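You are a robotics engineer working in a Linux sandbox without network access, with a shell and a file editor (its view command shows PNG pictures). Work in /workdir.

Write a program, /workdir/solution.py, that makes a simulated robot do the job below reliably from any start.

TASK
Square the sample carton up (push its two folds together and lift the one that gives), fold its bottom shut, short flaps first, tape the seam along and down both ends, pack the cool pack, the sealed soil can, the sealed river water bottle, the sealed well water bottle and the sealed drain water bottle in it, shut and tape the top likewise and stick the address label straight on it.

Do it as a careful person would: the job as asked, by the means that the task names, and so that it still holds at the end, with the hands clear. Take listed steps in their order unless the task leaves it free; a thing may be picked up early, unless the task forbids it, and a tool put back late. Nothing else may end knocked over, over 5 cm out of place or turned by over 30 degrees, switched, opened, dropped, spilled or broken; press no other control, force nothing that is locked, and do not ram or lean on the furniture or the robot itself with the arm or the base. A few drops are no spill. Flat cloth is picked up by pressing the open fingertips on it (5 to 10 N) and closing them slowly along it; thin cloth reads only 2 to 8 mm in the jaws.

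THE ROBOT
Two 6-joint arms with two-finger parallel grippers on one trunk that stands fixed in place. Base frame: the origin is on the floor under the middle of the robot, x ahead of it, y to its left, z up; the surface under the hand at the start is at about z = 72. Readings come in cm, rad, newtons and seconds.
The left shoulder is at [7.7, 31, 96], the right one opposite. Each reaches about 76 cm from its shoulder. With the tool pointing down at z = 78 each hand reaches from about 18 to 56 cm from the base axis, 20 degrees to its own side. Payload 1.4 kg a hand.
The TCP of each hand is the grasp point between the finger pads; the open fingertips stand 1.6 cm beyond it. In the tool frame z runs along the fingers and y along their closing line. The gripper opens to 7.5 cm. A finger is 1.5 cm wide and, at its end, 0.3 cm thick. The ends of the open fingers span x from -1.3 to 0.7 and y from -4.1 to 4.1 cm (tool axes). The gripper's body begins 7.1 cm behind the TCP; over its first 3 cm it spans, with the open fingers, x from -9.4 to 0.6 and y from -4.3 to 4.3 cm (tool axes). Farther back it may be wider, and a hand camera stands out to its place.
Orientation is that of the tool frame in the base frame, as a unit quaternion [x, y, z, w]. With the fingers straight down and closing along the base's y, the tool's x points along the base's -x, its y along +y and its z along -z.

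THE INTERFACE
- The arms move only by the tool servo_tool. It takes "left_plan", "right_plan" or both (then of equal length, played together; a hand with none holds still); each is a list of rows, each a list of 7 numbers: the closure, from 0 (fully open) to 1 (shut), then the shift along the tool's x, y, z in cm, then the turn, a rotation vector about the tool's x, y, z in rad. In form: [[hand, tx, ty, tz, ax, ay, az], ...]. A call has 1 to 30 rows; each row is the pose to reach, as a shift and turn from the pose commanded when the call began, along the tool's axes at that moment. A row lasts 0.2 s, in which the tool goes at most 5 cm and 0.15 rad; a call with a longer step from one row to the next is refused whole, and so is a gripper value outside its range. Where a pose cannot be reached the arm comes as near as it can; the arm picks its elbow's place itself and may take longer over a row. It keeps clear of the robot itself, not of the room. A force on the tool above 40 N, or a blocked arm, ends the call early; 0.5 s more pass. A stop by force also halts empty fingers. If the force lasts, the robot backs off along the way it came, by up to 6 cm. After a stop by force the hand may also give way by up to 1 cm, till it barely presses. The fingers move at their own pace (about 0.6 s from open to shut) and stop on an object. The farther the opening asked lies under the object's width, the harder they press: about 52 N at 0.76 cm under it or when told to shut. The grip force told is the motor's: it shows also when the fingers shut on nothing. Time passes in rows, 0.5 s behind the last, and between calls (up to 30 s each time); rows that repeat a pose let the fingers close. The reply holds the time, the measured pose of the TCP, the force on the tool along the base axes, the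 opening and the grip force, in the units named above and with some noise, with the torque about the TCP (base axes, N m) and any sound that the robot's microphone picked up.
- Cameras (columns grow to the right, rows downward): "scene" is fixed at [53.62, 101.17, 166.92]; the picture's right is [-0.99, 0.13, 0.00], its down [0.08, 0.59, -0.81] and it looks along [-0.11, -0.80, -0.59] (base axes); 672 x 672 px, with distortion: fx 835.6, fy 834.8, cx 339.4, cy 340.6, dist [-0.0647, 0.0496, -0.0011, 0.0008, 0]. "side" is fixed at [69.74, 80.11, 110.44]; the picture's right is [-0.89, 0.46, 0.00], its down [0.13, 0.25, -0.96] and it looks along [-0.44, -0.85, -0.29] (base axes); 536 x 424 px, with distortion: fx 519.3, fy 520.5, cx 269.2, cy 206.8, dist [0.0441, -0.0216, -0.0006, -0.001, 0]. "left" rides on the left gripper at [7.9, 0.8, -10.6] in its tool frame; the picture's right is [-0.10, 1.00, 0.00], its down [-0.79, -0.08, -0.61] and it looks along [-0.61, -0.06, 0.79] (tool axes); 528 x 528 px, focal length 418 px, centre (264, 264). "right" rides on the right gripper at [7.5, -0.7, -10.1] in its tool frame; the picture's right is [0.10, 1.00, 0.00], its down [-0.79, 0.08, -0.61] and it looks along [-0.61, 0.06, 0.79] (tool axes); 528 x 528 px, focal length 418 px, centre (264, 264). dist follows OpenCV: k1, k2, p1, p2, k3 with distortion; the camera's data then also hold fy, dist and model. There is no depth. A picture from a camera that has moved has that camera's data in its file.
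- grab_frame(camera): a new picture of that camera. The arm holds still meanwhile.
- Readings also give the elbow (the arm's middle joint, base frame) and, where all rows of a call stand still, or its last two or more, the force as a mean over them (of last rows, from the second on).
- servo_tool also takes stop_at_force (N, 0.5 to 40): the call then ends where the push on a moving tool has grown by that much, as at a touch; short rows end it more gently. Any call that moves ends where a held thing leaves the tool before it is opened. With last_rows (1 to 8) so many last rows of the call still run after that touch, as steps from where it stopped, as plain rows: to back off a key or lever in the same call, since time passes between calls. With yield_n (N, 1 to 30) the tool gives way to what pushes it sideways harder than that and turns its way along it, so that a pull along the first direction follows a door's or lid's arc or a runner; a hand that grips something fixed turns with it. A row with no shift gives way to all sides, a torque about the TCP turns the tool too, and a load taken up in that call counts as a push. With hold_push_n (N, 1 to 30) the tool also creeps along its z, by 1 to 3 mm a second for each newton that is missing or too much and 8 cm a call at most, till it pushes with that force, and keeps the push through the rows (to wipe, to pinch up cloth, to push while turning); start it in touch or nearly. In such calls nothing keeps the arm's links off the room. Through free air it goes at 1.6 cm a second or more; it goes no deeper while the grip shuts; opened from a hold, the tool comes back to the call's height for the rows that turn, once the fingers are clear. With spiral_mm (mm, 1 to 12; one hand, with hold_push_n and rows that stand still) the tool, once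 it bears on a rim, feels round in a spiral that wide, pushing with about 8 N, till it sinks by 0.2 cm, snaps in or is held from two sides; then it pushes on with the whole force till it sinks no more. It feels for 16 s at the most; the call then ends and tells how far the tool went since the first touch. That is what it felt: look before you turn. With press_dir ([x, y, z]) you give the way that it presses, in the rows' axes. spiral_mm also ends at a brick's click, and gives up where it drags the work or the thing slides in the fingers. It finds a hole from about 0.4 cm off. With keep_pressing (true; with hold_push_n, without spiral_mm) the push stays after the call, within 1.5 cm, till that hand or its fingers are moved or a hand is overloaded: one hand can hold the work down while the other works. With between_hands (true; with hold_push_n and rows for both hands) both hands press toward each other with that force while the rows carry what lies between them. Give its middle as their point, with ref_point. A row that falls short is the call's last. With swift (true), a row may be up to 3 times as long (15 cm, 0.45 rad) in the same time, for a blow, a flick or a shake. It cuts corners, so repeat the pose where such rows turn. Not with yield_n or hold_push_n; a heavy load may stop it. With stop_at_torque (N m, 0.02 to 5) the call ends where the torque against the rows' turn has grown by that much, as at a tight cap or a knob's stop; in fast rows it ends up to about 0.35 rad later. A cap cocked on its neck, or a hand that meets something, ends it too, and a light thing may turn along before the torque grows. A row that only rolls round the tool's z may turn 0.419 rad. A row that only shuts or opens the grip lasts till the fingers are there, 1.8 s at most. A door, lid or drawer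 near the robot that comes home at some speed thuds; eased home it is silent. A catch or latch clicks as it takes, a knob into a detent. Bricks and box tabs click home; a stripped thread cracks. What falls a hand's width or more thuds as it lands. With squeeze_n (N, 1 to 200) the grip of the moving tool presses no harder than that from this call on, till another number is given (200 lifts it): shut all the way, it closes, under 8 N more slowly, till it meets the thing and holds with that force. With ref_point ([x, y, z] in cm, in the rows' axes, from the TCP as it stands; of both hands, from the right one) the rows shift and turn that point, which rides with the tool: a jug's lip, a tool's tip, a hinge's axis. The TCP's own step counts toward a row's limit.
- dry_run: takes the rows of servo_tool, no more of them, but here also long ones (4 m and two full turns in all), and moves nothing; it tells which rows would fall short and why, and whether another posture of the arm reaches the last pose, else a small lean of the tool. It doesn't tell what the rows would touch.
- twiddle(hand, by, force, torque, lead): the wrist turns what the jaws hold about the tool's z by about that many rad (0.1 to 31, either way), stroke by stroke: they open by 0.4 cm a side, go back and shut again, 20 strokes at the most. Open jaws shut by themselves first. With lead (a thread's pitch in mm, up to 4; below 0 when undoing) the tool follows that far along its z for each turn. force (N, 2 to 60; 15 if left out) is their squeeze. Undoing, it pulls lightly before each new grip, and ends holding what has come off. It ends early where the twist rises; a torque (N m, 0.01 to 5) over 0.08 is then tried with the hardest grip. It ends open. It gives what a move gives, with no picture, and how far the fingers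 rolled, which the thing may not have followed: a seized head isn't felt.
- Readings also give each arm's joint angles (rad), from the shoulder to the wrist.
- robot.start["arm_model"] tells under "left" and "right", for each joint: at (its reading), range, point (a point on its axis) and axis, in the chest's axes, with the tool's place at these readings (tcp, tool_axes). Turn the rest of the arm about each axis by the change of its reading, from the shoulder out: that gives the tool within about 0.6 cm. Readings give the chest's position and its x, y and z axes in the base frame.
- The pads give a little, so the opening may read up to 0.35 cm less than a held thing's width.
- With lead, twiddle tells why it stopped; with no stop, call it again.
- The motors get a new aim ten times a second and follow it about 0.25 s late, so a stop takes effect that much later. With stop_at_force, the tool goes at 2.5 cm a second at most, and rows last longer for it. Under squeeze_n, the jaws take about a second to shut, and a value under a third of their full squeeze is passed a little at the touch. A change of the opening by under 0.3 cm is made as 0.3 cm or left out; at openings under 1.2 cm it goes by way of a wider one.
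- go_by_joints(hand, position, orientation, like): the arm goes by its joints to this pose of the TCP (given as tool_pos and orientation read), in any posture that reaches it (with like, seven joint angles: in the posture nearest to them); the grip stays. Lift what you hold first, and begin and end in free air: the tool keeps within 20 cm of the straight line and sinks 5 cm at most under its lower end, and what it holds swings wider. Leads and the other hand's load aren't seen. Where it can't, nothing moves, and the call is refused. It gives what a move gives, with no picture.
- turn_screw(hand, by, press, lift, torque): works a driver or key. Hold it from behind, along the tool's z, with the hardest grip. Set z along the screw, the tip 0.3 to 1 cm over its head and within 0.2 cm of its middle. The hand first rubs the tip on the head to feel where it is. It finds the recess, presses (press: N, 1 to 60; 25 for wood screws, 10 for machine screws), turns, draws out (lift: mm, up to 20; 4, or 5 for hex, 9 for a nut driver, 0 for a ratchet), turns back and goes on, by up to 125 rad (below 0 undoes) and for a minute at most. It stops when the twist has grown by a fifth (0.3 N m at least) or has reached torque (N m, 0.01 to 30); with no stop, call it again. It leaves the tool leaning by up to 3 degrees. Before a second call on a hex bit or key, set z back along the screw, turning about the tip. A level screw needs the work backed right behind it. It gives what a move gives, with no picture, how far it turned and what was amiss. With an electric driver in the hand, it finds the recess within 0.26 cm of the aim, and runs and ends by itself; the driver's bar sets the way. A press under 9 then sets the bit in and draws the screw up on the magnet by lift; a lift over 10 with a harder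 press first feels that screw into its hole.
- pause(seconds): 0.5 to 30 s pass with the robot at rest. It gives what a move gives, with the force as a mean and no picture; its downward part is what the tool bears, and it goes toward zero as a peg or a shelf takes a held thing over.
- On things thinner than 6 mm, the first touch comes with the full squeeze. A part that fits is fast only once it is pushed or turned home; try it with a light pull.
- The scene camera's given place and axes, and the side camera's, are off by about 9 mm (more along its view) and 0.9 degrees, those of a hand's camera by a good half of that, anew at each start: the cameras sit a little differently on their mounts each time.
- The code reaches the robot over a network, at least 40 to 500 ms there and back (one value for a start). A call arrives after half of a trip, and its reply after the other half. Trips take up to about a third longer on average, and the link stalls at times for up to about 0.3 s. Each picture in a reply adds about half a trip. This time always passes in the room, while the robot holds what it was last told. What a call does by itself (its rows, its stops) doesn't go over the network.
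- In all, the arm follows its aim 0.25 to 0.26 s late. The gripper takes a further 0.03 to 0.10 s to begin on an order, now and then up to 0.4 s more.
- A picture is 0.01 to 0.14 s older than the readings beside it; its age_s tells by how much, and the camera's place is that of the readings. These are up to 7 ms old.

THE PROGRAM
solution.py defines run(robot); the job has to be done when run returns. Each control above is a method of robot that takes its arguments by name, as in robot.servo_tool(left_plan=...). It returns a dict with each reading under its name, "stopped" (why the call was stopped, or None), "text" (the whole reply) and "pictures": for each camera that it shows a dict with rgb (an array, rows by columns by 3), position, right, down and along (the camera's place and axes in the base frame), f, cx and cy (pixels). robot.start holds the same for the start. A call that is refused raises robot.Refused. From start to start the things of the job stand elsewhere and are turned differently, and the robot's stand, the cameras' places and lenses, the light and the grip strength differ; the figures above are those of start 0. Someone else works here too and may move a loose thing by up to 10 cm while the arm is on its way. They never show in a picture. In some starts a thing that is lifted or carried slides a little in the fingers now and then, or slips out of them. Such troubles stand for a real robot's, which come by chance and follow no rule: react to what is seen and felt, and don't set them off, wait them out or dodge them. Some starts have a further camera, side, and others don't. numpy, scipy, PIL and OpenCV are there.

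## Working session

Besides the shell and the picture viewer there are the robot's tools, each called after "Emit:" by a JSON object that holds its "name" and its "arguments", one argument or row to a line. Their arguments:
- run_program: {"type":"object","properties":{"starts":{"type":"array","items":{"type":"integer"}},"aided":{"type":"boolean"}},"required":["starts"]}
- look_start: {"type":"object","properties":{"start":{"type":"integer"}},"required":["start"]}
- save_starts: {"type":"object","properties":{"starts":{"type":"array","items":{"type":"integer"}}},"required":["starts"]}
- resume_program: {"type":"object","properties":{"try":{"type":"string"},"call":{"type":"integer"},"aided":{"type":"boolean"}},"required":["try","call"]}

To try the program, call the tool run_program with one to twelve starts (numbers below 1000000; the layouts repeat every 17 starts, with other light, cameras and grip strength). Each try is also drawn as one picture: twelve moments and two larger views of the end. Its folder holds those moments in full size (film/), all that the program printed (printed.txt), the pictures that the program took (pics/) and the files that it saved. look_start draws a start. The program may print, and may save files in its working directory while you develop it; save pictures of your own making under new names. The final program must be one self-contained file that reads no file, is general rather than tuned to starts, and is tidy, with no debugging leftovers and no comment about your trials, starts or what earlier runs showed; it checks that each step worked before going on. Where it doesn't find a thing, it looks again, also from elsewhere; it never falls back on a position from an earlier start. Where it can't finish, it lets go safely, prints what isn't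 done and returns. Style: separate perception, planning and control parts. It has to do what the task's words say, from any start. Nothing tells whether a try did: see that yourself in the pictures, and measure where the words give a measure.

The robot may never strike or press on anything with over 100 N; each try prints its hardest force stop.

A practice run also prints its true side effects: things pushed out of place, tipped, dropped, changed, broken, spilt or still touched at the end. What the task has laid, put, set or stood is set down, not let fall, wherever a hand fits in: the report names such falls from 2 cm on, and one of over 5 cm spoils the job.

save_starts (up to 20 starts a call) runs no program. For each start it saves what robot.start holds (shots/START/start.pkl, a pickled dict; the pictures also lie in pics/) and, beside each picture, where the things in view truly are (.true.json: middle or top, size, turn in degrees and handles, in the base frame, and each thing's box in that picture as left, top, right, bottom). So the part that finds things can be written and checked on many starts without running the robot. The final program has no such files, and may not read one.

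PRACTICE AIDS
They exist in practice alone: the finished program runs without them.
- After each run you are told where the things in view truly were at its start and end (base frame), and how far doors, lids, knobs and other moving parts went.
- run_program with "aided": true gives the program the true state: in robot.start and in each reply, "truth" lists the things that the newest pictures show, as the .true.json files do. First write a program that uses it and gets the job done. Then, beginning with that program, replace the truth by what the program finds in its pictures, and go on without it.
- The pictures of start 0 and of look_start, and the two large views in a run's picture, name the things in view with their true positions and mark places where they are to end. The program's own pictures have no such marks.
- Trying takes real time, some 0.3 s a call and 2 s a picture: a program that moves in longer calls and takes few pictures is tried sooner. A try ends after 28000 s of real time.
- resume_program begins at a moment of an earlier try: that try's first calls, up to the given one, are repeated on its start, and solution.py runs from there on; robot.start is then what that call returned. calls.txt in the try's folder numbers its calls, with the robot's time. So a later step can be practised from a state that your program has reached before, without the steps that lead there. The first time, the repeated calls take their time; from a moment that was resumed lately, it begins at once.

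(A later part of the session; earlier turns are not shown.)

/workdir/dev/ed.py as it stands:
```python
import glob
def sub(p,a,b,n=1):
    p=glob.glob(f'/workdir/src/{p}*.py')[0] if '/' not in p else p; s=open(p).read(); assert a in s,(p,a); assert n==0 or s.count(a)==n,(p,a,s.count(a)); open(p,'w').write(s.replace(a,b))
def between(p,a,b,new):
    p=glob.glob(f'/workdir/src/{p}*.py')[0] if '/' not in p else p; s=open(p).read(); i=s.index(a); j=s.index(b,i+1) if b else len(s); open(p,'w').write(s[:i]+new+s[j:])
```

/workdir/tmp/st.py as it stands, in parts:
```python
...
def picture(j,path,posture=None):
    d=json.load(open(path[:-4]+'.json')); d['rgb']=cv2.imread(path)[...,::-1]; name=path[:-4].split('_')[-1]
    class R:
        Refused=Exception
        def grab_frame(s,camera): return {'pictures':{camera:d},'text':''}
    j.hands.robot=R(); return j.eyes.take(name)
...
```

```bash
cd /workdir; ls; ls dev; wc -l src/*.py; cat dev/todo.py; cat dev/build; cat dev/bundle
```

```text
dev
pics
runs
shots
solution.py
src
start0
tmp
__pycache__
arm.py
at.py
base.py
build
bundle
col.py
crop.py
ctl.py
devrun.py
dry.py
dups.py
ed.py
exp.py
fold.py
gun.py
kin.py
lg
lq
mont.py
resume.txt
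show
sol.py
stub.py
summ
todo.py
todo_main.py
   223 src/a_geometry.py
   144 src/b_robot.py
   277 src/b_things.py
   248 src/c_control.py
   505 src/d_perception.py
   183 src/e_planning.py
   391 src/f_motions.py
   105 src/g_gun.py
   236 src/g_layout.py
   152 src/h_items.py
   261 src/j_worker.py
   124 src/k_items.py
   162 src/l_erect.py
   170 src/m_fold.py
   222 src/n_tape.py
    86 src/o_turn.py
    83 src/p_label.py
   105 src/z_job.py
  3677 total
from devrun import *
STOP=None
def things(j): print('   off',*[f'{t.name[:5]}{off(t)}' for t in j.world.things() if isinstance(t,Thing) and norm(np.nan_to_num(off(t))*[1,1,.2])>1.3])
_step,_fb,_find,_let=Job.take_step,Worker.find_box,Worker.find,Job.let_go
def take_step(j,name,step):
    S.watch=2<=j.steps_done<=11 and j.steps_done!=8; t=time.process_time()
    ok=_step(j,name,step)
    if j.steps_done==1 and ok: print('F',j.flat_place.moved(8).numbers,'W',j.work.numbers,'gun',j.world.gun.place.numbers,j.world.gun_home.numbers)
    if j.steps_done in (6,11) and ok: ends(j)
    if j.steps_done==12: print(j.hold)
    if j.steps_done==13: snap(); print(S.truth['address label'],j.world.carton.numbers)
    things(j); j.steps_done+=ok; checkpoint(f'{j.steps_done} {name} {"" if ok else "FAILED"} cpu={time.process_time()-t:.0f}'); j.steps_done-=ok
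    if j.steps_done+1==STOP: raise Done
    return ok
def ends(j):
    b=j.world.carton; out=[]
    for hand,s in ((RIGHT,1),(LEFT,-1)):
        arm=j.arms[hand]; c=b.place.at(s*END_U,0,b.top-4); n=s*b.place.u
        q,seen,eyes=sample_views(arm,j.eyes.mount(hand),c[None],(18,30),j.world.solids(),j.hands.spheres(OTHER[hand]),3000)
        x,y,_=np.moveaxis(image_points(arm,j.eyes.mount(hand),q,c[None]),-1,0)
        sc=unit(eyes-c)@n-3*((abs(x[:,0])>.4)|(y[:,0]<-.4)|(y[:,0]>-.1))
        j.travel(hand,q[sc.argmax()],FULL_GAP); p=j.eyes.take(hand); rgb=S.reply['pictures'][hand]['rgb']; j.park(hand)
        vv,hh=np.meshgrid(np.arange(-9,9,.05),np.arange(1,-11,-.05)); P=b.place.world(np.dstack([0*vv+s*END_U,s*vv,b.top+hh]))
        px=p.project(P); px=(px[0] if isinstance(px,tuple) else px).astype(np.float32)
        im=cv2.remap(np.ascontiguousarray(rgb[...,::-1]),px[...,0],px[...,1],cv2.INTER_LINEAR)
        for d in range(0,11): cv2.line(im,(0,20+20*d),(25 if d%5==0 else 12,20+20*d),(0,255,255),1)
        out.append(im)
    cv2.imwrite(f'ends{j.steps_done+1}.png',np.hstack(out))
def find_box(j,*a,**k):
    try: return _fb(j,*a,**k)
    finally:
        try: boxerr()
        except Exception as e: print('   box ?',e)
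def find(j,t,*a,**k):
    try: return _find(j,t,*a,**k)
    finally: print('   find',t.name,t.place.numbers,'err',off(t),S.score)
_ic,_lb=sol.is_clear,sol.locate_box
def is_clear(*a): S.score=np.round(a,2).tolist(); return _ic(*a)
def locate_box(*a,**k): r=_lb(*a,**k); S.score=round(float(r[1]),2); return r
sol.is_clear,sol.locate_box=is_clear,locate_box
_check=Worker.check_things
def check_things(j):
    before={t.name:t.place for t in j.world.loose()}; _check(j)
    for t in j.world.loose():
        if t.place.distance(before[t.name])>1: print('MOVED',t.name,t.place.numbers-before[t.name].numbers,getattr(t,'lying',''))
Worker.check_things=check_things
def let_go(j): snap(); return _let(j)
Job.take_step,Worker.find_box,Worker.find,Job.let_go=take_step,find_box,find,let_go
def main(j):
    w=j.world
    if os.path.exists('/workdir/dev/once.py'): exec(open('/workdir/dev/once.py').read(),{**globals(),'j':j,'w':w,'hands':j.hands})
    j.run()
#!/bin/bash
# builds dev/sol.py from src; "build final" also writes solution.py
cat /workdir/src/[a-z]_*.py > /workdir/dev/sol.py
if [ "$1" = final ]; then cp /workdir/dev/sol.py /workdir/solution.py; else cp /workdir/dev/stub.py /workdir/solution.py; fi
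python3 -m py_compile /workdir/dev/sol.py
python3 /workdir/dev/dups.py
#!/usr/bin/env python3
# solution.py = program + logging harness in one file
import re
sol,dev,todo=(open(f'/workdir/dev/{n}.py').read() for n in ('sol','devrun','todo'))
dev=dev.replace("    for n in ('todo','sol'): shutil.copy(f'/workdir/dev/{n}.py',f'{n}_copy.py')\n","    open('sol_copy.py','w').write(sol.SOURCE)\n")
todo=re.sub(r"    if os.path.exists\('/workdir/dev/once.py'\).*\n","",todo).replace("print(S.truth['address label'],","print(S.truth.get('address label'),")
open('/workdir/solution.py','w').write(f'''import sys, types
PARTS = [('sol', {sol!r}), ('devrun', {dev!r}), ('todo', {todo!r})]
def run(robot):
    for name, text in PARTS:
        module = sys.modules[name] = types.ModuleType(name)
        exec(compile(text, name + '.py', 'exec'), vars(module))
        module.SOURCE = text
    sys.modules['devrun'].run(robot)
''')
```

```bash
cd /workdir/dev; cat ../src/k_items.py; cat ../src/z_job.py
```

```text
class Packer(Worker):
    """Moving the items about."""

    carry = None                         # the one that was begun last

    def take_item(self, carry):
        """Pick an item up. Returns False if it no longer stands where the carry was planned for."""
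        hands, item, hand, self.carry = self.hands, carry.item, carry.hand, carry
        by_cap = item.grip_height > 3
        glancing = by_cap and carry.dip < 70
        self.park(OTHER[hand])
        self.travel(hand, carry.pick().raised(HOVER[0]).backed(HOVER[1]))
        for _ in range(3):
            picture = self.eyes.take(hand)
            place = sight(item, picture) or self.confirm(item, hand)
            place = gauge(item, place, picture) if glancing else place
            moved, item.place = norm((place.origin - item.place.origin)[:2]), place
            if moved > 2:
                return False
            grip = carry.pick()
            near = grip.raised(HOVER[0] / 2).backed(HOVER[1] / 2)
            hands.descend(hand, near, grip)
            if hands.lag(hand)[2] < 1.1:
                break
            hands.move(1.2, **{hand: near})                         # a finger has come down on it: look from closer
        else:
            raise Setback(f'the fingers do not get round the {item.name}')
        if by_cap:
            hands.settle(hand, within=0.4)
        if glancing:
            hands.grip_gently(hand)
        else:
            hands.grip(hand, 0)
        if not -0.7 < hands.gap(hand) - item.width < 1.1:
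            raise Setback(f'the {item.name} is not in the fingers')
        hands.loads[hand] = item_load(item, grip)
        hands.move(1.5, **{hand: grip.raised(9).opened(0)})
        return True

    def set_item(self, carry, in_box):
        hands, item, hand, end = self.hands, carry.item, carry.hand, carry.setting().opened(0)
        inward = (self.world.carton.place.origin - carry.foot) * [0.14, 0.14, 0]
        way = [end.raised(9)]
        if in_box:
            way = [end.raised(19).shifted(inward), end.raised(10).shifted(inward), end.raised(5)]
        self.travel(hand, way[0], without=(item,))
        hands.move(**{hand: way + [end.raised(1.2)]})
        hands.settle(hand)
        if hands.gap(hand) < item.width - 0.8:
            raise Setback(f'the {item.name} has slipped out')
        if hands.lag(hand)[2] > 1.2 and not in_box:
            raise Setback(f'something is under the {item.name}')
        hands.move(CREEP, **{hand: end.raised(0 if in_box else -0.4)})
        hands.loads[hand] = Load()
        item.place = Place(*carry.foot[:2], carry.set_head + carry.pick_yaw - carry.pick_head)
        item.place.origin[2] = carry.foot[2]
        gap = item.width + (1.2 if in_box else GRIP_SLACK)
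        hands.move(**{hand: end})
        hands.grip(hand, gap)
        away = way[::-1] if in_box else [end.raised(HOVER[0]).backed(HOVER[1])]
        hands.move(2.5, **{hand: [target.opened(gap) for target in away]})

    def regain(self, carry):
        """After a setback: put the item back if it is still held, and find it again."""
        hands, item, hand = self.hands, carry.item, carry.hand
        if hands.loads[hand].weight and hands.gap(hand) > item.width - 0.8:
            self.withdraw(hand)
            self.travel(hand, carry.pick().opened(0).raised(9), without=(item,))
            hands.move(**{hand: carry.pick().opened(0).raised(1.2)})
            hands.move(CREEP, **{hand: carry.pick().opened(0)})
        if hands.loads[hand].weight:
            hands.loads[hand] = Load()
            item.place = Place(*hands.pose(hand).pos[:2], item.place.yaw)
        hands.grip(hand, item.width + GRIP_SLACK)
        hands.move(**{hand: hands.targets[hand].raised(max(0, TABLE_Z + 12 - hands.targets[hand].pos[2]))})
        if not self.world.in_box(item):
            self.find(item)

    def bring(self, item, goal_for, zone=NO_SPHERES, pinned=()):
        """Bring an item to a goal, by way of another spot if need be; items in the way are moved first."""
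        world, relays = self.world, []
        for _ in range(8):
            if world.in_box(item):
                return
            self.check_things()
            goal = goal_for(item)
            carry = plan_bringing(world, self.arms, item, goal, pinned, relays)
            if carry is None:
                break
            blockers = carry.blockers(world, self.arms)
            if blockers and len(pinned) < 2:
                self.put_aside(blockers[0], np.vstack([zone, carry.sweep(self.arms)]), (*pinned, item))
                continue
            try:
                if self.take_item(carry):
                    self.set_item(carry, goal.in_box and carry.final)
                    if carry.final:
                        return
                    relays.append(carry.foot)
            except Setback as setback:
                print(f'Trying again: {setback}')
                self.regain(carry)
        raise Setback(f'no way to move the {item.name}')

    def put_aside(self, item, zone, pinned=()):
        box = Box(self.work, 90).upright().solids()
        self.bring(item, lambda _: table_goal(self.world, self.arms, item, zone, item.place.origin, box), zone, pinned)

    def clear(self, zone):
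        """Move all items out of the spheres that the work needs."""
        for _ in range(8):
            for item in in_the_way(self.world, zone)[:1]:
                self.put_aside(item, zone)

    def pack(self):
        world = self.world
        while world.items:
            item = world.items[0]
            self.bring(item, lambda _: box_goal(world, self.arms, item))
            world.packed.append(world.items.pop(0))
        self.park(*HANDS)
        self.find_box(1, 6)



class Job(Labeller):
    """The whole job. Each step goes by what was last seen, so that it can be begun again after a setback."""

    TRIES = 6

    def __init__(self, robot):
        super().__init__(robot)
        self.flat_place, self.steps_done = None, 0

    def steps(self):
        return [('find everything on the table', self.survey),
                ('make room', self.make_room),
                ('square the carton up', self.open_carton),
                ('stand it up', self.stand_up),
                ('fold the short bottom flaps', self.fold_shorts),
                ('fold the long bottom flaps', self.fold_longs),
                ('tape the bottom', self.seal),
                ('turn the box over', self.turn_over),
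                ('pack the samples', self.fill_box),
                ('fold the short top flaps', self.fold_shorts),
                ('fold the long top flaps', self.fold_longs),
                ('tape the top', self.seal),
                ('take the label', self.take_label),
                ('stick the label on', self.stick_label),
                ('put the tape gun back', self.tidy_up)]

    def make_room(self):
        """Lay the gun ready, choose where to work and clear that space."""
        self.stage_gun()
        self.flat_place, self.work, self.zone = plan_layout(self.world, self.arms)
        self.clear(self.zone)
        self.park(*HANDS)

    def fill_box(self):
        self.zone = NO_SPHERES
        self.pack()

    def tidy_up(self):
        """Return the gun; if the box stands on its place, that is slid aside first."""
        world = self.world
        if clearance(world.carton.place.world(FOOTPRINT), 0.0, world.gun.solids(world.gun_home)) < 0:
            self.work = plan_last_place(world, self.arms)
            self.centre_box()
            self.park(*HANDS)
        self.return_gun()

    def let_go(self):
        """Come out of whatever the hands were doing, put down what they hold, and park."""
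        hands, world, carton = self.hands, self.world, self.world.carton
        with suppress(Setback):
            hands.relax(*HANDS)
        if self.holds_gun() and hands.gap(RIGHT) < 1:
            self.lose_gun()
        if carton is not world.flat:
            world.carton = carton.at(angles=[0] * 4)                # flaps may spring up
        try:
            for hand in (RIGHT, LEFT):
                self.withdraw(hand)
            if self.holds_gun():
                self.park(LEFT)
                self.lay_gun()
            elif any(load.weight for load in hands.loads.values()):
                self.regain(self.carry)
            self.park(*HANDS)
        finally:
            world.carton = carton

    def take_step(self, name, step):
        """Returns whether the step has worked, at once or after setbacks."""
        for attempt in range(self.TRIES):
            try:
                if attempt:
                    self.let_go()
                if attempt and self.steps_done:
                    self.find_carton()
                if self.steps_done > 1:
                    self.check_things()
                    self.clear(self.zone)
                if self.steps_done > 7 and self.world.label_waiting and attempt < 2:
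                    self.centre_box()
                step()
                return True
            except Setback as setback:
                print(f'Setback while trying to {name}: {setback}')
        return False

    def run(self):
        for name, step in self.steps()[self.steps_done:]:
            if not self.take_step(name, step):
                break
            self.steps_done += 1
        with suppress(Setback):
            self.let_go()
            if self.world.gun_home and misplacement(self.world.gun.place, self.world.gun_home) > 0.9:
                self.return_gun()
        with suppress(Setback):
            self.let_go()
        left = [name for name, _ in self.steps()[self.steps_done:]]
        print('Not done: ' + '; '.join(left) if left else 'The carton is packed, taped and labelled.')


def run(robot):
    Job(robot).run()
```

```bash
cd /workdir/dev; ./show gauge grip_gently; cat devrun.py | head -80
```

```text
# c_control.py
    def grip_gently(self, hand):
        """Close slowly, so that a round thing that is badly caught does not shoot out; then hold firmly."""
        try:
            self.grip(hand, 0, squeeze_n=7)
        finally:
            self.grip(hand, 0, squeeze_n=200)
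# d_perception.py
def gauge(thing, place, picture):
    """A small thing's place with its height, as one camera has it: the thing's size tells how far off it is."""
    def shape(numbers):
        return [([piece + numbers[2] * Z for piece in pieces], *classes)
                for pieces, *classes in placed_outlines(thing, (*numbers[:2], place.yaw))]
    numbers, quality = fit_outlines(shape, [*place.origin[:2], 0], [2, 2, 1.5], [picture], (2.0, 1.2, 0.6, 0.4))
    if quality < 0.7 or abs(numbers[2]) > 2:
        return place
    top = numbers + (TABLE_Z + thing.height) * Z
    found = Place(0, 0, place.yaw)
    found.origin = top + 0.02 * (picture.pos - top) - thing.height * Z      # blur makes things look a little small
    return found
"""dev harness: logging, checkpoints, truth. dev/todo.py: RESUME=(try,call) or None; main(job)"""
import sys,os,glob,pickle,shutil,traceback,time
import sol
from sol import *
np.set_printoptions(precision=1,suppress=True,linewidth=200)
class Done(BaseException): pass
class S: score=None; n=0; truth={}; last={}; job=None; free=[]; pics=False; watch=False; shown={}; at=np.zeros(5)
short=lambda n:n.replace('sample ','').replace('sealed ','').replace('red ','').replace('carton leaflet','leaflet')
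def note(r):
    if 'truth' in r: S.last={short(x['name']):x for x in r['truth']}; S.truth.update(S.last)
f=lambda v,n=1:','.join(f'{x:.{n}f}' for x in v)
def where():
    fr=[x for x in traceback.extract_stack() if x.filename.endswith(('sol.py','todo.py')) and x.name not in ('call','send','play','move','follow','grip','take','relax','settle','travel','main','<lambda>')]
    return f'{fr[-1].name}:{fr[-1].lineno}' if fr else 'todo'
_call,_send=Hands.call,Hands.send
def call(s,name,**k):
    S.n+=1; r=_call(s,name,**k); note(r); S.reply=r
    if name=='go_by_joints': print(f'#{S.n} anchor',k['hand'],s.lag(k['hand']),r['stopped'],r['text'][:0])
    if name=='grab_frame' and S.pics: print(f'#{S.n} pic',k['camera'],where())
    return r
def send(s,rows,opt):
    err=''
    try: _send(s,rows,opt)
    except Stopped as e: err='STOP '+str(e)[:90]; raise
    finally:
        out=[]
        for h,(_,_,g) in rows[-1].items():
            p=s.pose(h); out.append(f"{h[0].upper()} {f(g.point(),0)} e{f(p.point()-g.point())} a{np.degrees(norm(to_rotvec(p.rot@g.rot.T))):.0f} g{s.gap(h):.1f}"+(f' F{f(g.wrench[:3],0)}' if g.wrench.any() else ''))
            if not g.wrench.any() and not s.loads[h].weight and not err: S.free.append((h,s.arms[h].solve(*s.command[h])[0],s.read_joints(h),s.drag[h].copy(),where()))
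            if h==RIGHT and s.loads[h].weight>3 and isinstance(S.job.world.carton,Box): b=S.job.world.carton; out.append('roller '+f(b.place.local(p.point(HELD_ROLLER))-b.top*Z)+roller_truth(b))
        x=[l[:110] for l in S.reply['text'].split('\n') if not l.startswith(('t:','stops so far','stopped in','left_','right_','chest','left joints allow','right joints allow','head pan'))]
        print(f'#{S.n}',where(),' | '.join(out),err,*x)
        if S.watch and 'carton' in S.last: flaps(True)
Hands.call,Hands.send=call,send
_take=Packer.take_item
def take_item(s,c): print('carry',c.item.name,c.hand,c.dip,c.shift,round(c.pick_head),c.foot,c.set_head,round(c.merit,1),c.final); return _take(s,c)
Packer.take_item=take_item
mark=lambda r:[r['t']/20,*r['left_tool_pos'],*r['right_tool_pos'],*r['left_orientation'],*r['right_orientation']]
def lookup(r):
    best=(9e9,)
    for p in sorted(glob.glob('/workdir/runs/*/state/index.txt')):
        for l in open(p):
            n,*m=map(float,l.split()); d=norm(np.array(m)-mark(r))
            if d<best[0]+.002: best=d,p.replace('index.txt',f'{int(n)}.pkl'),int(n)
    print('resume',best); assert best[0]<6,best; return best[1:]
def checkpoint(tag=''):
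    os.makedirs('state',exist_ok=True); h=S.job.hands; r,h.robot=h.robot,None; h.reading={k:v for k,v in h.reading.items() if k!='pictures'}
    pickle.dump((S.job.__dict__,S.truth,S.last),open(f'state/{S.n}.pkl','wb')); h.robot=r
    open('state/index.txt','a').write(' '.join(map(str,[S.n,*mark(h.reading)]))+'\n'); print(f'== checkpoint {S.n} {tag} t={h.reading["t"]:.0f}')
def snap(cam='scene'): S.job.hands.call('grab_frame',camera=cam)
def say(*a): print(*a); print(*a,file=S.out)
def off(thing):
    x=S.truth.get(thing.name)
    if x is None or thing.place is None: return np.full(3,np.nan)
    d=thing.place.numbers-[*x['centre'][:2],x['yaw']]; return np.r_[d[:2],wrap(d[2],thing.period) if thing.period else 0]
def flaps(news=False):
    c=S.truth['carton']; s=f"   T {c['centre']} yaw {c['yaw']:.0f} tilt {c['tilt']}{'' if 'carton' in S.last else ' (old)'} |"
    for k,x in sorted(S.last.items()):
        if 'now' in x and k.startswith('carton'):
            w=k.split()[1:]; key=w[0][0].upper()+w[1][0]
            if not news or abs(S.shown.get(key,0)-x['now'])>1.5: s+=' '+key+f"={x['now']:.0f}"; S.shown[key]=x['now']
    now=np.r_[c['centre'],c['yaw']/4,c['tilt']/4]
    if not news or not s.endswith('|') or norm(now-S.at)>.35: print(s); S.at=now
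def upgrade(w):
    for t in [*w.things(),w.flat]:
        if isinstance(t,Thing): t.is_long=t.radius>12
    for b in w.bottles:
        if not isinstance(b,Bottle): p=b.place; b.__class__=Bottle; b.__init__(b.name,{'r':BLUE,'w':GREEN,'d':RED}[b.name[0]]); b.place=p
def run(robot):
    for n in ('todo','sol'): shutil.copy(f'/workdir/dev/{n}.py',f'{n}_copy.py')
    S.out=sys.stdout; sys.stdout=open('log.txt','w',buffering=1)
    import todo
    try:
        cls=getattr(sol,'Job',Worker)
        if robot.start.get('t',1)>0.01:
            p,n=lookup(robot.start); d,S.truth,S.last=pickle.load(open(p,'rb'))
            S.job=cls.__new__(cls); S.job.__dict__.update(d); S.job.hands.robot=robot; S.n=n; upgrade(S.job.world); c=S.job.world.carton; S.job.hands.__dict__.setdefault('adrift',set()); vars(S.job.eyes).setdefault('greys',{k:np.array([.04,-.09,0]) for k in S.job.eyes.told_mounts}); S.job.__dict__.setdefault('last_seen',c if c is S.job.world.flat else c.at())
        else: S.job=cls(robot); note(robot.start)
        todo.main(S.job)
    except Done: pass
```

```bash
cd /workdir/dev; python3 - <<'EOF'
from ed import *
sub('d_','top + 0.02 * (picture.pos - top)','top + 0.03 * (picture.pos - top)')
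EOF
./build; ./bundle; cp -r ../src ../tmp/src_146; ls once.py
```

```text
ls: cannot access 'once.py': No such file or directory
```

Emit:
{"name": "run_program", "arguments": {
  "starts": [119,120,121,122,124,126,127,128,129,131,133,135],
  "aided": true
}}

```text
start 119: the program ran to its end; ended at 1913 s after 817 calls; force stops 0; side effects: none; picture: runs/146_start119/film.png
truly, at the start (base frame, cm): sample carton middle [33.1, -17.5, 72.2], turned -135.0 degrees; cool pack middle [42.3, 8.6, 73.2], turned 6.0 degrees; sample carton inside top [29.9, -14.4, 80.3], turned -135.0 degrees; sealed soil can middle [56.1, 17.0, 73.6], turned 168.0 degrees; sealed river water bottle middle [47.8, 19.6, 75.8], turned -160.0 degrees; sealed well water bottle middle [51.8, 4.6, 75.8], turned -162.0 degrees; sealed drain water bottle middle [63.6, 8.0, 75.8], turned 31.0 degrees; address label middle [61.7, -6.6, 79.5], turned -135.0 degrees; sample carton left bottom flap middle [29.4, -8.9, 72.8], turned to 0.0 degrees (shut 90.0, open 0.0); sample carton left wall middle [35.6, -15.1, 72.8], turned to 2.0 degrees (shut 90.0, open 0.0); sample carton front bottom flap middle [26.6, -11.1, 72.2], turned to 0.0 degrees (shut 90.0, open 0.0); sample carton left top flap middle [41.8, -21.2, 72.8], turned to 0.0 degrees (shut 90.0, open 0.0); sample carton front top flap middle [39.5, -24.0, 72.2], turned to 0.0 degrees (shut 90.0, open 0.0); sample carton back bottom flap middle [15.3, -22.4, 73.1], turned to 0.0 degrees (shut 90.0, open 0.0); sample carton back wall middle [21.8, -28.8, 73.1], turned to 178.0 degrees (shut 90.0, open 0.0); sample carton right bottom flap middle [13.1, -25.1, 72.5], turned to -0.0 degrees (shut 90.0,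 open 0.0)
truly, at the end (base frame, cm): sample carton middle [46.7, -11.2, 77.2], turned -59.0 degrees; cool pack middle [39.9, -14.8, 73.9], turned -58.0 degrees; sample carton inside top [39.6, -15.4, 72.8], turned -59.0 degrees; sealed soil can middle [39.3, -15.7, 76.7], turned 8.0 degrees; sealed river water bottle middle [34.8, -8.1, 76.5], turned 153.0 degrees; sealed well water bottle middle [43.7, -23.6, 76.5], turned -35.0 degrees; sealed drain water bottle middle [35.3, -18.3, 76.1], turned 172.0 degrees; address label middle [41.5, -13.4, 82.5], turned -149.0 degrees; carton leaflet middle [31.6, -64.1, 85.3], turned -135.0 degrees; sample carton right top flap middle [43.6, -21.9, 81.9], turned to 89.9 degrees (shut 90.0, open 0.0); sample carton right wall middle [45.6, -25.4, 77.2], turned to 89.8 degrees (shut 90.0, open 0.0); sample carton back top flap middle [36.1, -17.5, 82.3], turned to 89.6 degrees (shut 90.0, open 0.0)
truly, parts that move: sample carton left bottom flap turns from 90 (shut) to 0 (open) degrees: 0 at the start, 0 to 139.2 on the way, 89.7 at the end; sample carton left wall turns from 90 (shut) to 0 (open) degrees: 2 at the start, 2 to 114.2 on the way, 89.8 at the end; sample carton front bottom flap turns from 90 (shut) to 0 (open) degrees: 0 at the start, -4.2 to 90.3 on the way, 90 at the end; sample carton left top flap turns from 90 (shut) to 0 (open) degrees: 0 at the start, 0 to 109.2 on the way, 89.9 at the end; sample carton front top flap turns from 90 (shut) to 0 (open) degrees: 0 at the start, -28.8 to 90.3 on the way, 90.2 at the end; sample carton back bottom flap turns from 90 (shut) to 0 (open) degrees: 0 at the start, -1.4 to 90.3 on the way, 90 at the end; sample carton back wall turns from 90 (shut) to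 0 (open) degrees: 178 at the start, 65.8 to 178 on the way, 90.2 at the end; sample carton right bottom flap turns from 90 (shut) to 0 (open) degrees: -0 at the start, -0.4 to 114 on the way, 89.7 at the end

start 120: the program ran to its end; ended at 1992 s after 819 calls; force stops 0; side effects: none; picture: runs/146_start120/film.png
truly, at the start (base frame, cm): sample carton middle [25.0, -15.9, 72.2], turned -125.0 degrees; cool pack middle [39.7, 9.2, 73.2], turned 52.0 degrees; sample carton inside top [21.4, -13.4, 80.3], turned -125.0 degrees; sealed soil can middle [53.3, 19.9, 73.6], turned -119.0 degrees; sealed river water bottle middle [32.0, 12.6, 75.8], turned 25.0 degrees; sealed well water bottle middle [35.2, -3.2, 75.8], turned 62.0 degrees; sealed drain water bottle middle [46.5, -6.7, 75.8], turned 28.0 degrees; address label middle [50.0, 6.5, 79.5], turned -146.0 degrees; sample carton left wall middle [27.0, -13.0, 72.8], turned to 2.0 degrees (shut 90.0, open 0.0); sample carton left top flap middle [34.2, -18.0, 72.8], turned to 0.0 degrees (shut 90.0, open 0.0); sample carton front top flap middle [32.6, -21.1, 72.2], turned to 0.0 degrees (shut 90.0, open 0.0); sample carton left bottom flap middle [19.8, -8.1, 72.8], turned to 0.0 degrees (shut 90.0, open 0.0); sample carton front bottom flap middle [17.5, -10.7, 72.2], turned to 0.0 degrees (shut 90.0, open 0.0); label feeder middle [51.5, 4.3, 75.7], turned -146.0 degrees; sample carton back wall middle [15.9, -29.1, 73.1], turned to 178.0 degrees (shut 90.0, open 0.0); sample carton back top flap middle [23.5, -34.3, 73.1], turned to 0.0 degrees (shut 90.0, open 0.0)
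truly, at the end (base frame, cm): sample carton middle [48.3, -9.0, 77.2], turned -66.0 degrees; cool pack middle [41.4, -12.0, 73.9], turned -63.0 degrees; sample carton inside top [40.8, -12.3, 72.8], turned -66.0 degrees; sealed soil can middle [41.0, -12.4, 76.7], turned -120.0 degrees; sealed river water bottle middle [37.1, -4.4, 76.5], turned 178.0 degrees; sealed well water bottle middle [44.5, -20.8, 76.5], turned -66.0 degrees; sealed drain water bottle middle [35.9, -14.5, 76.1], turned 151.0 degrees; address label middle [44.1, -10.5, 82.5], turned -154.0 degrees; carton leaflet middle [28.6, -58.8, 85.3], turned -135.0 degrees; sample carton right top flap middle [43.8, -19.3, 81.9], turned to 89.9 degrees (shut 90.0, open 0.0)
truly, parts that move: sample carton left wall turns from 90 (shut) to 0 (open) degrees: 2 at the start, 2 to 92.3 on the way, 89.7 at the end; sample carton left top flap turns from 90 (shut) to 0 (open) degrees: 0 at the start, 0 to 107.2 on the way, 89.9 at the end; sample carton front top flap turns from 90 (shut) to 0 (open) degrees: 0 at the start, -30.4 to 90.2 on the way, 90.2 at the end; sample carton left bottom flap turns from 90 (shut) to 0 (open) degrees: 0 at the start, 0 to 113.3 on the way, 89.7 at the end; sample carton front bottom flap turns from 90 (shut) to 0 (open) degrees: 0 at the start, -22.8 to 90.3 on the way, 90 at the end; sample carton back wall turns from 90 (shut) to 0 (open) degrees: 178 at the start, 87.7 to 178 on the way, 90.3 at the end; sample carton back top flap turns from 90 (shut) to 0 (open) degrees: 0 at the start, -2.6 to 90.3 on the way, 89.7 at the end; sample carton right top flap turns from 90 (shut) to 0 (open) degrees: -0 at the start, -0.1 to 105.2 on the way, 89.9 at the end

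start 121: the program ran to its end; ended at 1805 s after 737 calls; force stops 0; side effects: none; picture: runs/146_start121/film.png
truly, at the start (base frame, cm): sample carton middle [33.2, -16.5, 72.2], turned -104.0 degrees; cool pack middle [47.6, 2.4, 73.2], turned 16.0 degrees; sample carton inside top [28.9, -15.4, 80.3], turned -104.0 degrees; sealed soil can middle [67.9, 14.2, 73.6], turned -102.0 degrees; sealed river water bottle middle [54.5, -6.1, 75.8], turned -73.0 degrees; sealed well water bottle middle [54.8, 12.8, 75.8], turned 154.0 degrees; sealed drain water bottle middle [60.1, -13.7, 75.8], turned -106.0 degrees; address label middle [67.8, -4.5, 79.5], turned -141.0 degrees; sample carton back wall middle [29.3, -32.0, 73.1], turned to 178.0 degrees (shut 90.0, open 0.0); sample carton left wall middle [34.1, -13.1, 72.8], turned to 2.0 degrees (shut 90.0, open 0.0); sample carton back top flap middle [38.1, -34.2, 73.1], turned to 0.0 degrees (shut 90.0, open 0.0); sample carton front top flap middle [42.1, -18.7, 72.2], turned to 0.0 degrees (shut 90.0, open 0.0); sample carton back bottom flap middle [20.4, -29.7, 73.1], turned to 0.0 degrees (shut 90.0, open 0.0); sample carton front bottom flap middle [24.4, -14.2, 72.2], turned to 0.0 degrees (shut 90.0, open 0.0); sample carton left top flap middle [42.6, -15.2, 72.8], turned to 0.0 degrees (shut 90.0, open 0.0); sample carton left bottom flap middle [25.6, -10.9, 72.8], turned to 0.0 degrees (shut 90.0, open 0.0)
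truly, at the end (base frame, cm): sample carton middle [47.2, -10.9, 77.2], turned -58.0 degrees; cool pack middle [41.0, -16.4, 73.9], turned -56.0 degrees; sample carton inside top [40.2, -15.3, 72.8], turned -58.0 degrees; sealed soil can middle [40.4, -15.6, 76.7], turned 142.0 degrees; sealed river water bottle middle [35.0, -7.8, 76.5], turned 91.0 degrees; sealed well water bottle middle [45.0, -23.3, 76.5], turned 53.0 degrees; sealed drain water bottle middle [35.2, -18.7, 76.1], turned 105.0 degrees; address label middle [43.3, -13.0, 82.5], turned -147.0 degrees; carton leaflet middle [37.5, -64.5, 85.3], turned -134.0 degrees; sample carton right top flap middle [44.3, -21.8, 81.9], turned to 90.0 degrees (shut 90.0, open 0.0); red tape gun middle [10.9, -51.6, 74.9], turned -31.0 degrees; sample carton right wall middle [46.5, -25.2, 77.2], turned to 89.8 degrees (shut 90.0, open 0.0); sample carton back top flap middle [36.8, -17.5, 82.3], turned to 89.8 degrees (shut 90.0, open 0.0)
truly, parts that move: sample carton back wall turns from 90 (shut) to 0 (open) degrees: 178 at the start, 60.5 to 178 on the way, 90.2 at the end; sample carton left wall turns from 90 (shut) to 0 (open) degrees: 2 at the start, 2 to 119.5 on the way, 89.8 at the end; sample carton back top flap turns from 90 (shut) to 0 (open) degrees: 0 at the start, 0 to 90.3 on the way, 89.8 at the end; sample carton front top flap turns from 90 (shut) to 0 (open) degrees: 0 at the start, -32.5 to 90.3 on the way, 90.3 at the end; sample carton back bottom flap turns from 90 (shut) to 0 (open) degrees: 0 at the start, -5.3 to 90.3 on the way, 90 at the end; sample carton front bottom flap turns from 90 (shut) to 0 (open) degrees: 0 at the start, -4.9 to 90.3 on the way, 90 at the end; sample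 carton left top flap turns from 90 (shut) to 0 (open) degrees: 0 at the start, 0 to 109.3 on the way, 90 at the end; sample carton left bottom flap turns from 90 (shut) to 0 (open) degrees: 0 at the start, 0 to 139.2 on the way, 89.7 at the end

start 122: the program ran to its end; ended at 1809 s after 759 calls; force stops 0; side effects: none; picture: runs/146_start122/film.png
truly, at the start (base frame, cm): sample carton middle [24.7, -11.0, 72.2], turned -143.0 degrees; cool pack middle [38.9, 5.0, 73.2], turned 77.0 degrees; sample carton inside top [22.0, -7.4, 80.3], turned -143.0 degrees; sealed soil can middle [51.6, 17.6, 73.6], turned -55.0 degrees; sealed river water bottle middle [50.0, -3.5, 75.8], turned 24.0 degrees; sealed well water bottle middle [56.8, 5.3, 75.8], turned -70.0 degrees; sealed drain water bottle middle [64.6, 8.0, 75.8], turned -101.0 degrees; address label middle [56.8, -11.4, 79.5], turned -133.0 degrees; sample carton left wall middle [27.5, -8.9, 72.8], turned to 2.0 degrees (shut 90.0, open 0.0); sample carton left bottom flap middle [22.2, -1.9, 72.8], turned to 0.0 degrees (shut 90.0, open 0.0); sample carton left top flap middle [32.7, -15.9, 72.8], turned to 0.0 degrees (shut 90.0, open 0.0); sample carton front bottom flap middle [19.2, -3.7, 72.2], turned to 0.0 degrees (shut 90.0, open 0.0); sample carton front top flap middle [30.1, -18.3, 72.2], turned to 0.0 degrees (shut 90.0, open 0.0); sample carton back wall middle [11.8, -20.6, 73.1], turned to 178.0 degrees (shut 90.0, open 0.0); sample carton back bottom flap middle [6.4, -13.3, 73.1], turned to 0.0 degrees (shut 90.0, open 0.0); sample carton back top flap middle [17.3, -27.9, 73.1], turned to 0.0 degrees (shut 90.0, open 0.0)
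truly, at the end (base frame, cm): sample carton middle [45.0, -10.4, 77.2], turned -56.0 degrees; cool pack middle [39.1, -15.2, 73.9], turned -55.0 degrees; sample carton inside top [38.2, -14.9, 72.8], turned -56.0 degrees; sealed soil can middle [38.1, -14.7, 76.7], turned -168.0 degrees; sealed river water bottle middle [32.5, -7.4, 76.5], turned -173.0 degrees; sealed well water bottle middle [43.1, -23.1, 76.5], turned -149.0 degrees; sealed drain water bottle middle [33.3, -18.5, 76.1], turned 28.0 degrees; address label middle [41.3, -12.9, 82.5], turned -145.0 degrees; carton leaflet middle [28.0, -60.6, 85.3], turned -135.0 degrees; sample carton right top flap middle [42.4, -21.3, 81.9], turned to 90.0 degrees (shut 90.0, open 0.0); sample carton right wall middle [44.7, -24.7, 77.2], turned to 89.8 degrees (shut 90.0, open 0.0); sample carton back top flap middle [34.8, -17.3, 82.3], turned to 89.7 degrees (shut 90.0, open 0.0)
truly, parts that move: sample carton left wall turns from 90 (shut) to 0 (open) degrees: 2 at the start, 2 to 119.6 on the way, 89.8 at the end; sample carton left bottom flap turns from 90 (shut) to 0 (open) degrees: 0 at the start, 0 to 137.1 on the way, 89.7 at the end; sample carton left top flap turns from 90 (shut) to 0 (open) degrees: 0 at the start, 0 to 109.9 on the way, 90 at the end; sample carton front bottom flap turns from 90 (shut) to 0 (open) degrees: 0 at the start, -3.9 to 90.3 on the way, 90 at the end; sample carton front top flap turns from 90 (shut) to 0 (open) degrees: 0 at the start, -30.9 to 90.3 on the way, 90.3 at the end; sample carton back wall turns from 90 (shut) to 0 (open) degrees: 178 at the start, 60.4 to 178 on the way, 90.2 at the end; sample carton back bottom flap turns from 90 (shut) to 0 (open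) degrees: 0 at the start, -1.8 to 90.3 on the way, 90 at the end; sample carton back top flap turns from 90 (shut) to 0 (open) degrees: 0 at the start, -0.9 to 90.3 on the way, 89.7 at the end

start 124: the program ran to its end; ended at 1908 s after 831 calls; force stops 0; side effects: sealed river water bottle was let fall 5 cm into its place; picture: runs/146_start124/film.png
truly, at the start (base frame, cm): sample carton middle [28.4, -18.5, 72.2], turned -131.0 degrees; cool pack middle [40.5, 4.5, 73.2], turned 42.0 degrees; sample carton inside top [25.0, -15.6, 80.3], turned -131.0 degrees; sealed soil can middle [43.3, 16.9, 73.6], turned -41.0 degrees; sealed river water bottle middle [43.6, -6.6, 75.8], turned -33.0 degrees; sealed well water bottle middle [51.0, 10.0, 75.8], turned 111.0 degrees; sealed drain water bottle middle [49.2, 23.2, 75.8], turned 48.0 degrees; address label middle [61.1, -0.7, 79.5], turned -171.0 degrees; sample carton left wall middle [30.7, -15.9, 72.8], turned to 2.0 degrees (shut 90.0, open 0.0); sample carton left bottom flap middle [24.1, -10.1, 72.8], turned to 0.0 degrees (shut 90.0, open 0.0); sample carton front bottom flap middle [21.5, -12.5, 72.2], turned to 0.0 degrees (shut 90.0, open 0.0); sample carton left top flap middle [37.3, -21.6, 72.8], turned to 0.0 degrees (shut 90.0, open 0.0); sample carton front top flap middle [35.2, -24.5, 72.2], turned to 0.0 degrees (shut 90.0, open 0.0); sample carton back wall middle [17.9, -30.6, 73.1], turned to 178.0 degrees (shut 90.0, open 0.0); sample carton back bottom flap middle [11.0, -24.6, 73.1], turned to 0.0 degrees (shut 90.0, open 0.0); sample carton back top flap middle [24.7, -36.6, 73.1], turned to 0.0 degrees (shut 90.0, open 0.0)
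truly, at the end (base frame, cm): sample carton middle [45.9, -10.1, 77.2], turned -65.0 degrees; cool pack middle [39.4, -13.3, 73.9], turned -64.0 degrees; sample carton inside top [38.5, -13.6, 72.8], turned -65.0 degrees; sealed soil can middle [38.8, -13.5, 76.7], turned -67.0 degrees; sealed river water bottle middle [42.6, -8.3, 74.6], turned -1.0 degrees; sealed well water bottle middle [34.8, -5.2, 76.5], turned -60.0 degrees; sealed drain water bottle middle [42.5, -21.9, 76.5], turned -14.0 degrees; address label middle [41.9, -11.8, 82.5], turned -154.0 degrees; carton leaflet middle [28.9, -60.5, 85.3], turned -134.0 degrees; sample carton right top flap middle [41.7, -20.5, 81.9], turned to 90.0 degrees (shut 90.0, open 0.0); sample carton right wall middle [43.4, -24.2, 77.2], turned to 89.7 degrees (shut 90.0, open 0.0)
truly, parts that move: sample carton left wall turns from 90 (shut) to 0 (open) degrees: 2 at the start, 2 to 125.2 on the way, 89.7 at the end; sample carton left bottom flap turns from 90 (shut) to 0 (open) degrees: 0 at the start, 0 to 115.3 on the way, 89.7 at the end; sample carton front bottom flap turns from 90 (shut) to 0 (open) degrees: 0 at the start, -4.1 to 90.3 on the way, 90 at the end; sample carton left top flap turns from 90 (shut) to 0 (open) degrees: 0 at the start, -0.8 to 106.7 on the way, 90 at the end; sample carton front top flap turns from 90 (shut) to 0 (open) degrees: 0 at the start, -35.4 to 90.3 on the way, 90.3 at the end; sample carton back wall turns from 90 (shut) to 0 (open) degrees: 178 at the start, 54.8 to 178 on the way, 90.3 at the end; sample carton back bottom flap turns from 90 (shut) to 0 (open) degrees: 0 at the start, -2.8 to 90.3 on the way, 90 at the end; sample carton back top flap turns from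 90 (shut) to 0 (open) degrees: 0 at the start, -1.3 to 90.3 on the way, 89.8 at the end

start 126: the program ran to its end; ended at 2116 s after 881 calls; force stops 1, the hardest at 40 N; side effects: none; picture: runs/146_start126/film.png
truly, at the start (base frame, cm): sample carton middle [36.3, 14.1, 72.2], turned -70.0 degrees; cool pack middle [31.0, 35.9, 73.2], turned -28.0 degrees; sample carton inside top [32.1, 12.6, 80.3], turned -70.0 degrees; sealed soil can middle [43.6, 46.7, 73.6], turned -84.0 degrees; sealed river water bottle middle [56.0, 19.3, 75.8], turned 133.0 degrees; sealed well water bottle middle [48.2, 33.5, 75.8], turned 167.0 degrees; sealed drain water bottle middle [55.4, 54.7, 75.8], turned 44.0 degrees; address label middle [58.8, 42.0, 79.5], turned -82.0 degrees; sample carton back bottom flap middle [33.1, -4.0, 73.1], turned to 0.0 degrees (shut 90.0, open 0.0); sample carton front bottom flap middle [27.7, 11.0, 72.2], turned to 0.0 degrees (shut 90.0, open 0.0); sample carton left bottom flap middle [26.9, 14.5, 72.8], turned to 0.0 degrees (shut 90.0, open 0.0); sample carton right bottom flap middle [34.6, -7.2, 72.5], turned to -0.0 degrees (shut 90.0, open 0.0); sample carton back wall middle [41.7, -1.0, 73.1], turned to 178.0 degrees (shut 90.0, open 0.0); sample carton left wall middle [35.2, 17.4, 72.8], turned to 2.0 degrees (shut 90.0, open 0.0); sample carton right wall middle [42.9, -4.3, 72.5], turned to 2.0 degrees (shut 90.0, open 0.0); sample carton left top flap middle [43.4, 20.3, 72.8], turned to 0.0 degrees (shut 90.0, open 0.0)
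truly, at the end (base frame, cm): sample carton middle [45.1, -6.5, 77.2], turned -63.0 degrees; cool pack middle [38.4, -11.2, 73.9], turned -62.0 degrees; sample carton inside top [37.9, -10.2, 72.8], turned -63.0 degrees; sealed soil can middle [38.0, -10.9, 76.7], turned -25.0 degrees; sealed river water bottle middle [33.5, -2.4, 76.5], turned -152.0 degrees; sealed well water bottle middle [41.3, -18.8, 76.5], turned 124.0 degrees; sealed drain water bottle middle [33.8, -13.2, 76.1], turned -80.0 degrees; address label middle [58.8, 42.0, 79.5], turned -82.0 degrees; collection vial middle [32.8, -63.5, 77.3], turned -90.0 degrees; collection vial middle [32.8, -67.5, 77.3], turned -90.0 degrees; collection vial middle [32.8, -71.5, 77.3], turned -90.0 degrees; collection vial middle [32.8, -75.5, 77.3], turned -90.0 degrees; vial carrier middle [46.8, -71.5, 75.3], turned -87.0 degrees; vial holder middle [32.8, -73.5, 73.6], turned -90.0 degrees
truly, parts that move: sample carton back bottom flap turns from 90 (shut) to 0 (open) degrees: 0 at the start, -6.8 to 90.3 on the way, 90 at the end; sample carton front bottom flap turns from 90 (shut) to 0 (open) degrees: 0 at the start, -12.7 to 90.3 on the way, 90 at the end; sample carton left bottom flap turns from 90 (shut) to 0 (open) degrees: 0 at the start, 0 to 137.4 on the way, 89.7 at the end; sample carton right bottom flap turns from 90 (shut) to 0 (open) degrees: -0 at the start, -1.5 to 115.4 on the way, 89.7 at the end; sample carton back wall turns from 90 (shut) to 0 (open) degrees: 178 at the start, 59.8 to 178 on the way, 90.2 at the end; sample carton left wall turns from 90 (shut) to 0 (open) degrees: 2 at the start, 2 to 120.2 on the way, 89.8 at the end; sample carton right wall turns from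 90 (shut) to 0 (open) degrees: 2 at the start, 2 to 120.2 on the way, 89.8 at the end; sample carton left top flap turns from 90 (shut) to 0 (open) degrees: 0 at the start, -0.3 to 108.5 on the way, 89.7 at the end

start 127: the program ran to its end; ended at 2211 s after 840 calls; force stops 0; side effects: none; picture: runs/146_start127/film.png
truly, at the start (base frame, cm): sample carton middle [33.1, -17.5, 72.2], turned -135.0 degrees; cool pack middle [44.6, -4.0, 73.2], turned -26.0 degrees; sample carton inside top [29.9, -14.4, 80.3], turned -135.0 degrees; sealed soil can middle [56.5, 21.6, 73.6], turned -83.0 degrees; sealed river water bottle middle [69.4, 1.2, 75.8], turned -135.0 degrees; sealed well water bottle middle [52.5, -15.4, 75.8], turned 141.0 degrees; sealed drain water bottle middle [66.1, 10.2, 75.8], turned -12.0 degrees; address label middle [61.7, -6.6, 79.5], turned -135.0 degrees; sample carton left wall middle [35.6, -15.1, 72.8], turned to 2.0 degrees (shut 90.0, open 0.0); sample carton left top flap middle [41.8, -21.2, 72.8], turned to 0.0 degrees (shut 90.0, open 0.0); sample carton front top flap middle [39.5, -24.0, 72.2], turned to 0.0 degrees (shut 90.0, open 0.0); sample carton left bottom flap middle [29.4, -8.9, 72.8], turned to 0.0 degrees (shut 90.0, open 0.0); sample carton front bottom flap middle [26.6, -11.1, 72.2], turned to 0.0 degrees (shut 90.0, open 0.0); sample carton back wall middle [21.8, -28.8, 73.1], turned to 178.0 degrees (shut 90.0, open 0.0); sample carton back top flap middle [28.2, -35.3, 73.1], turned to 0.0 degrees (shut 90.0, open 0.0); sample carton back bottom flap middle [15.3, -22.4, 73.1], turned to 0.0 degrees (shut 90.0, open 0.0)
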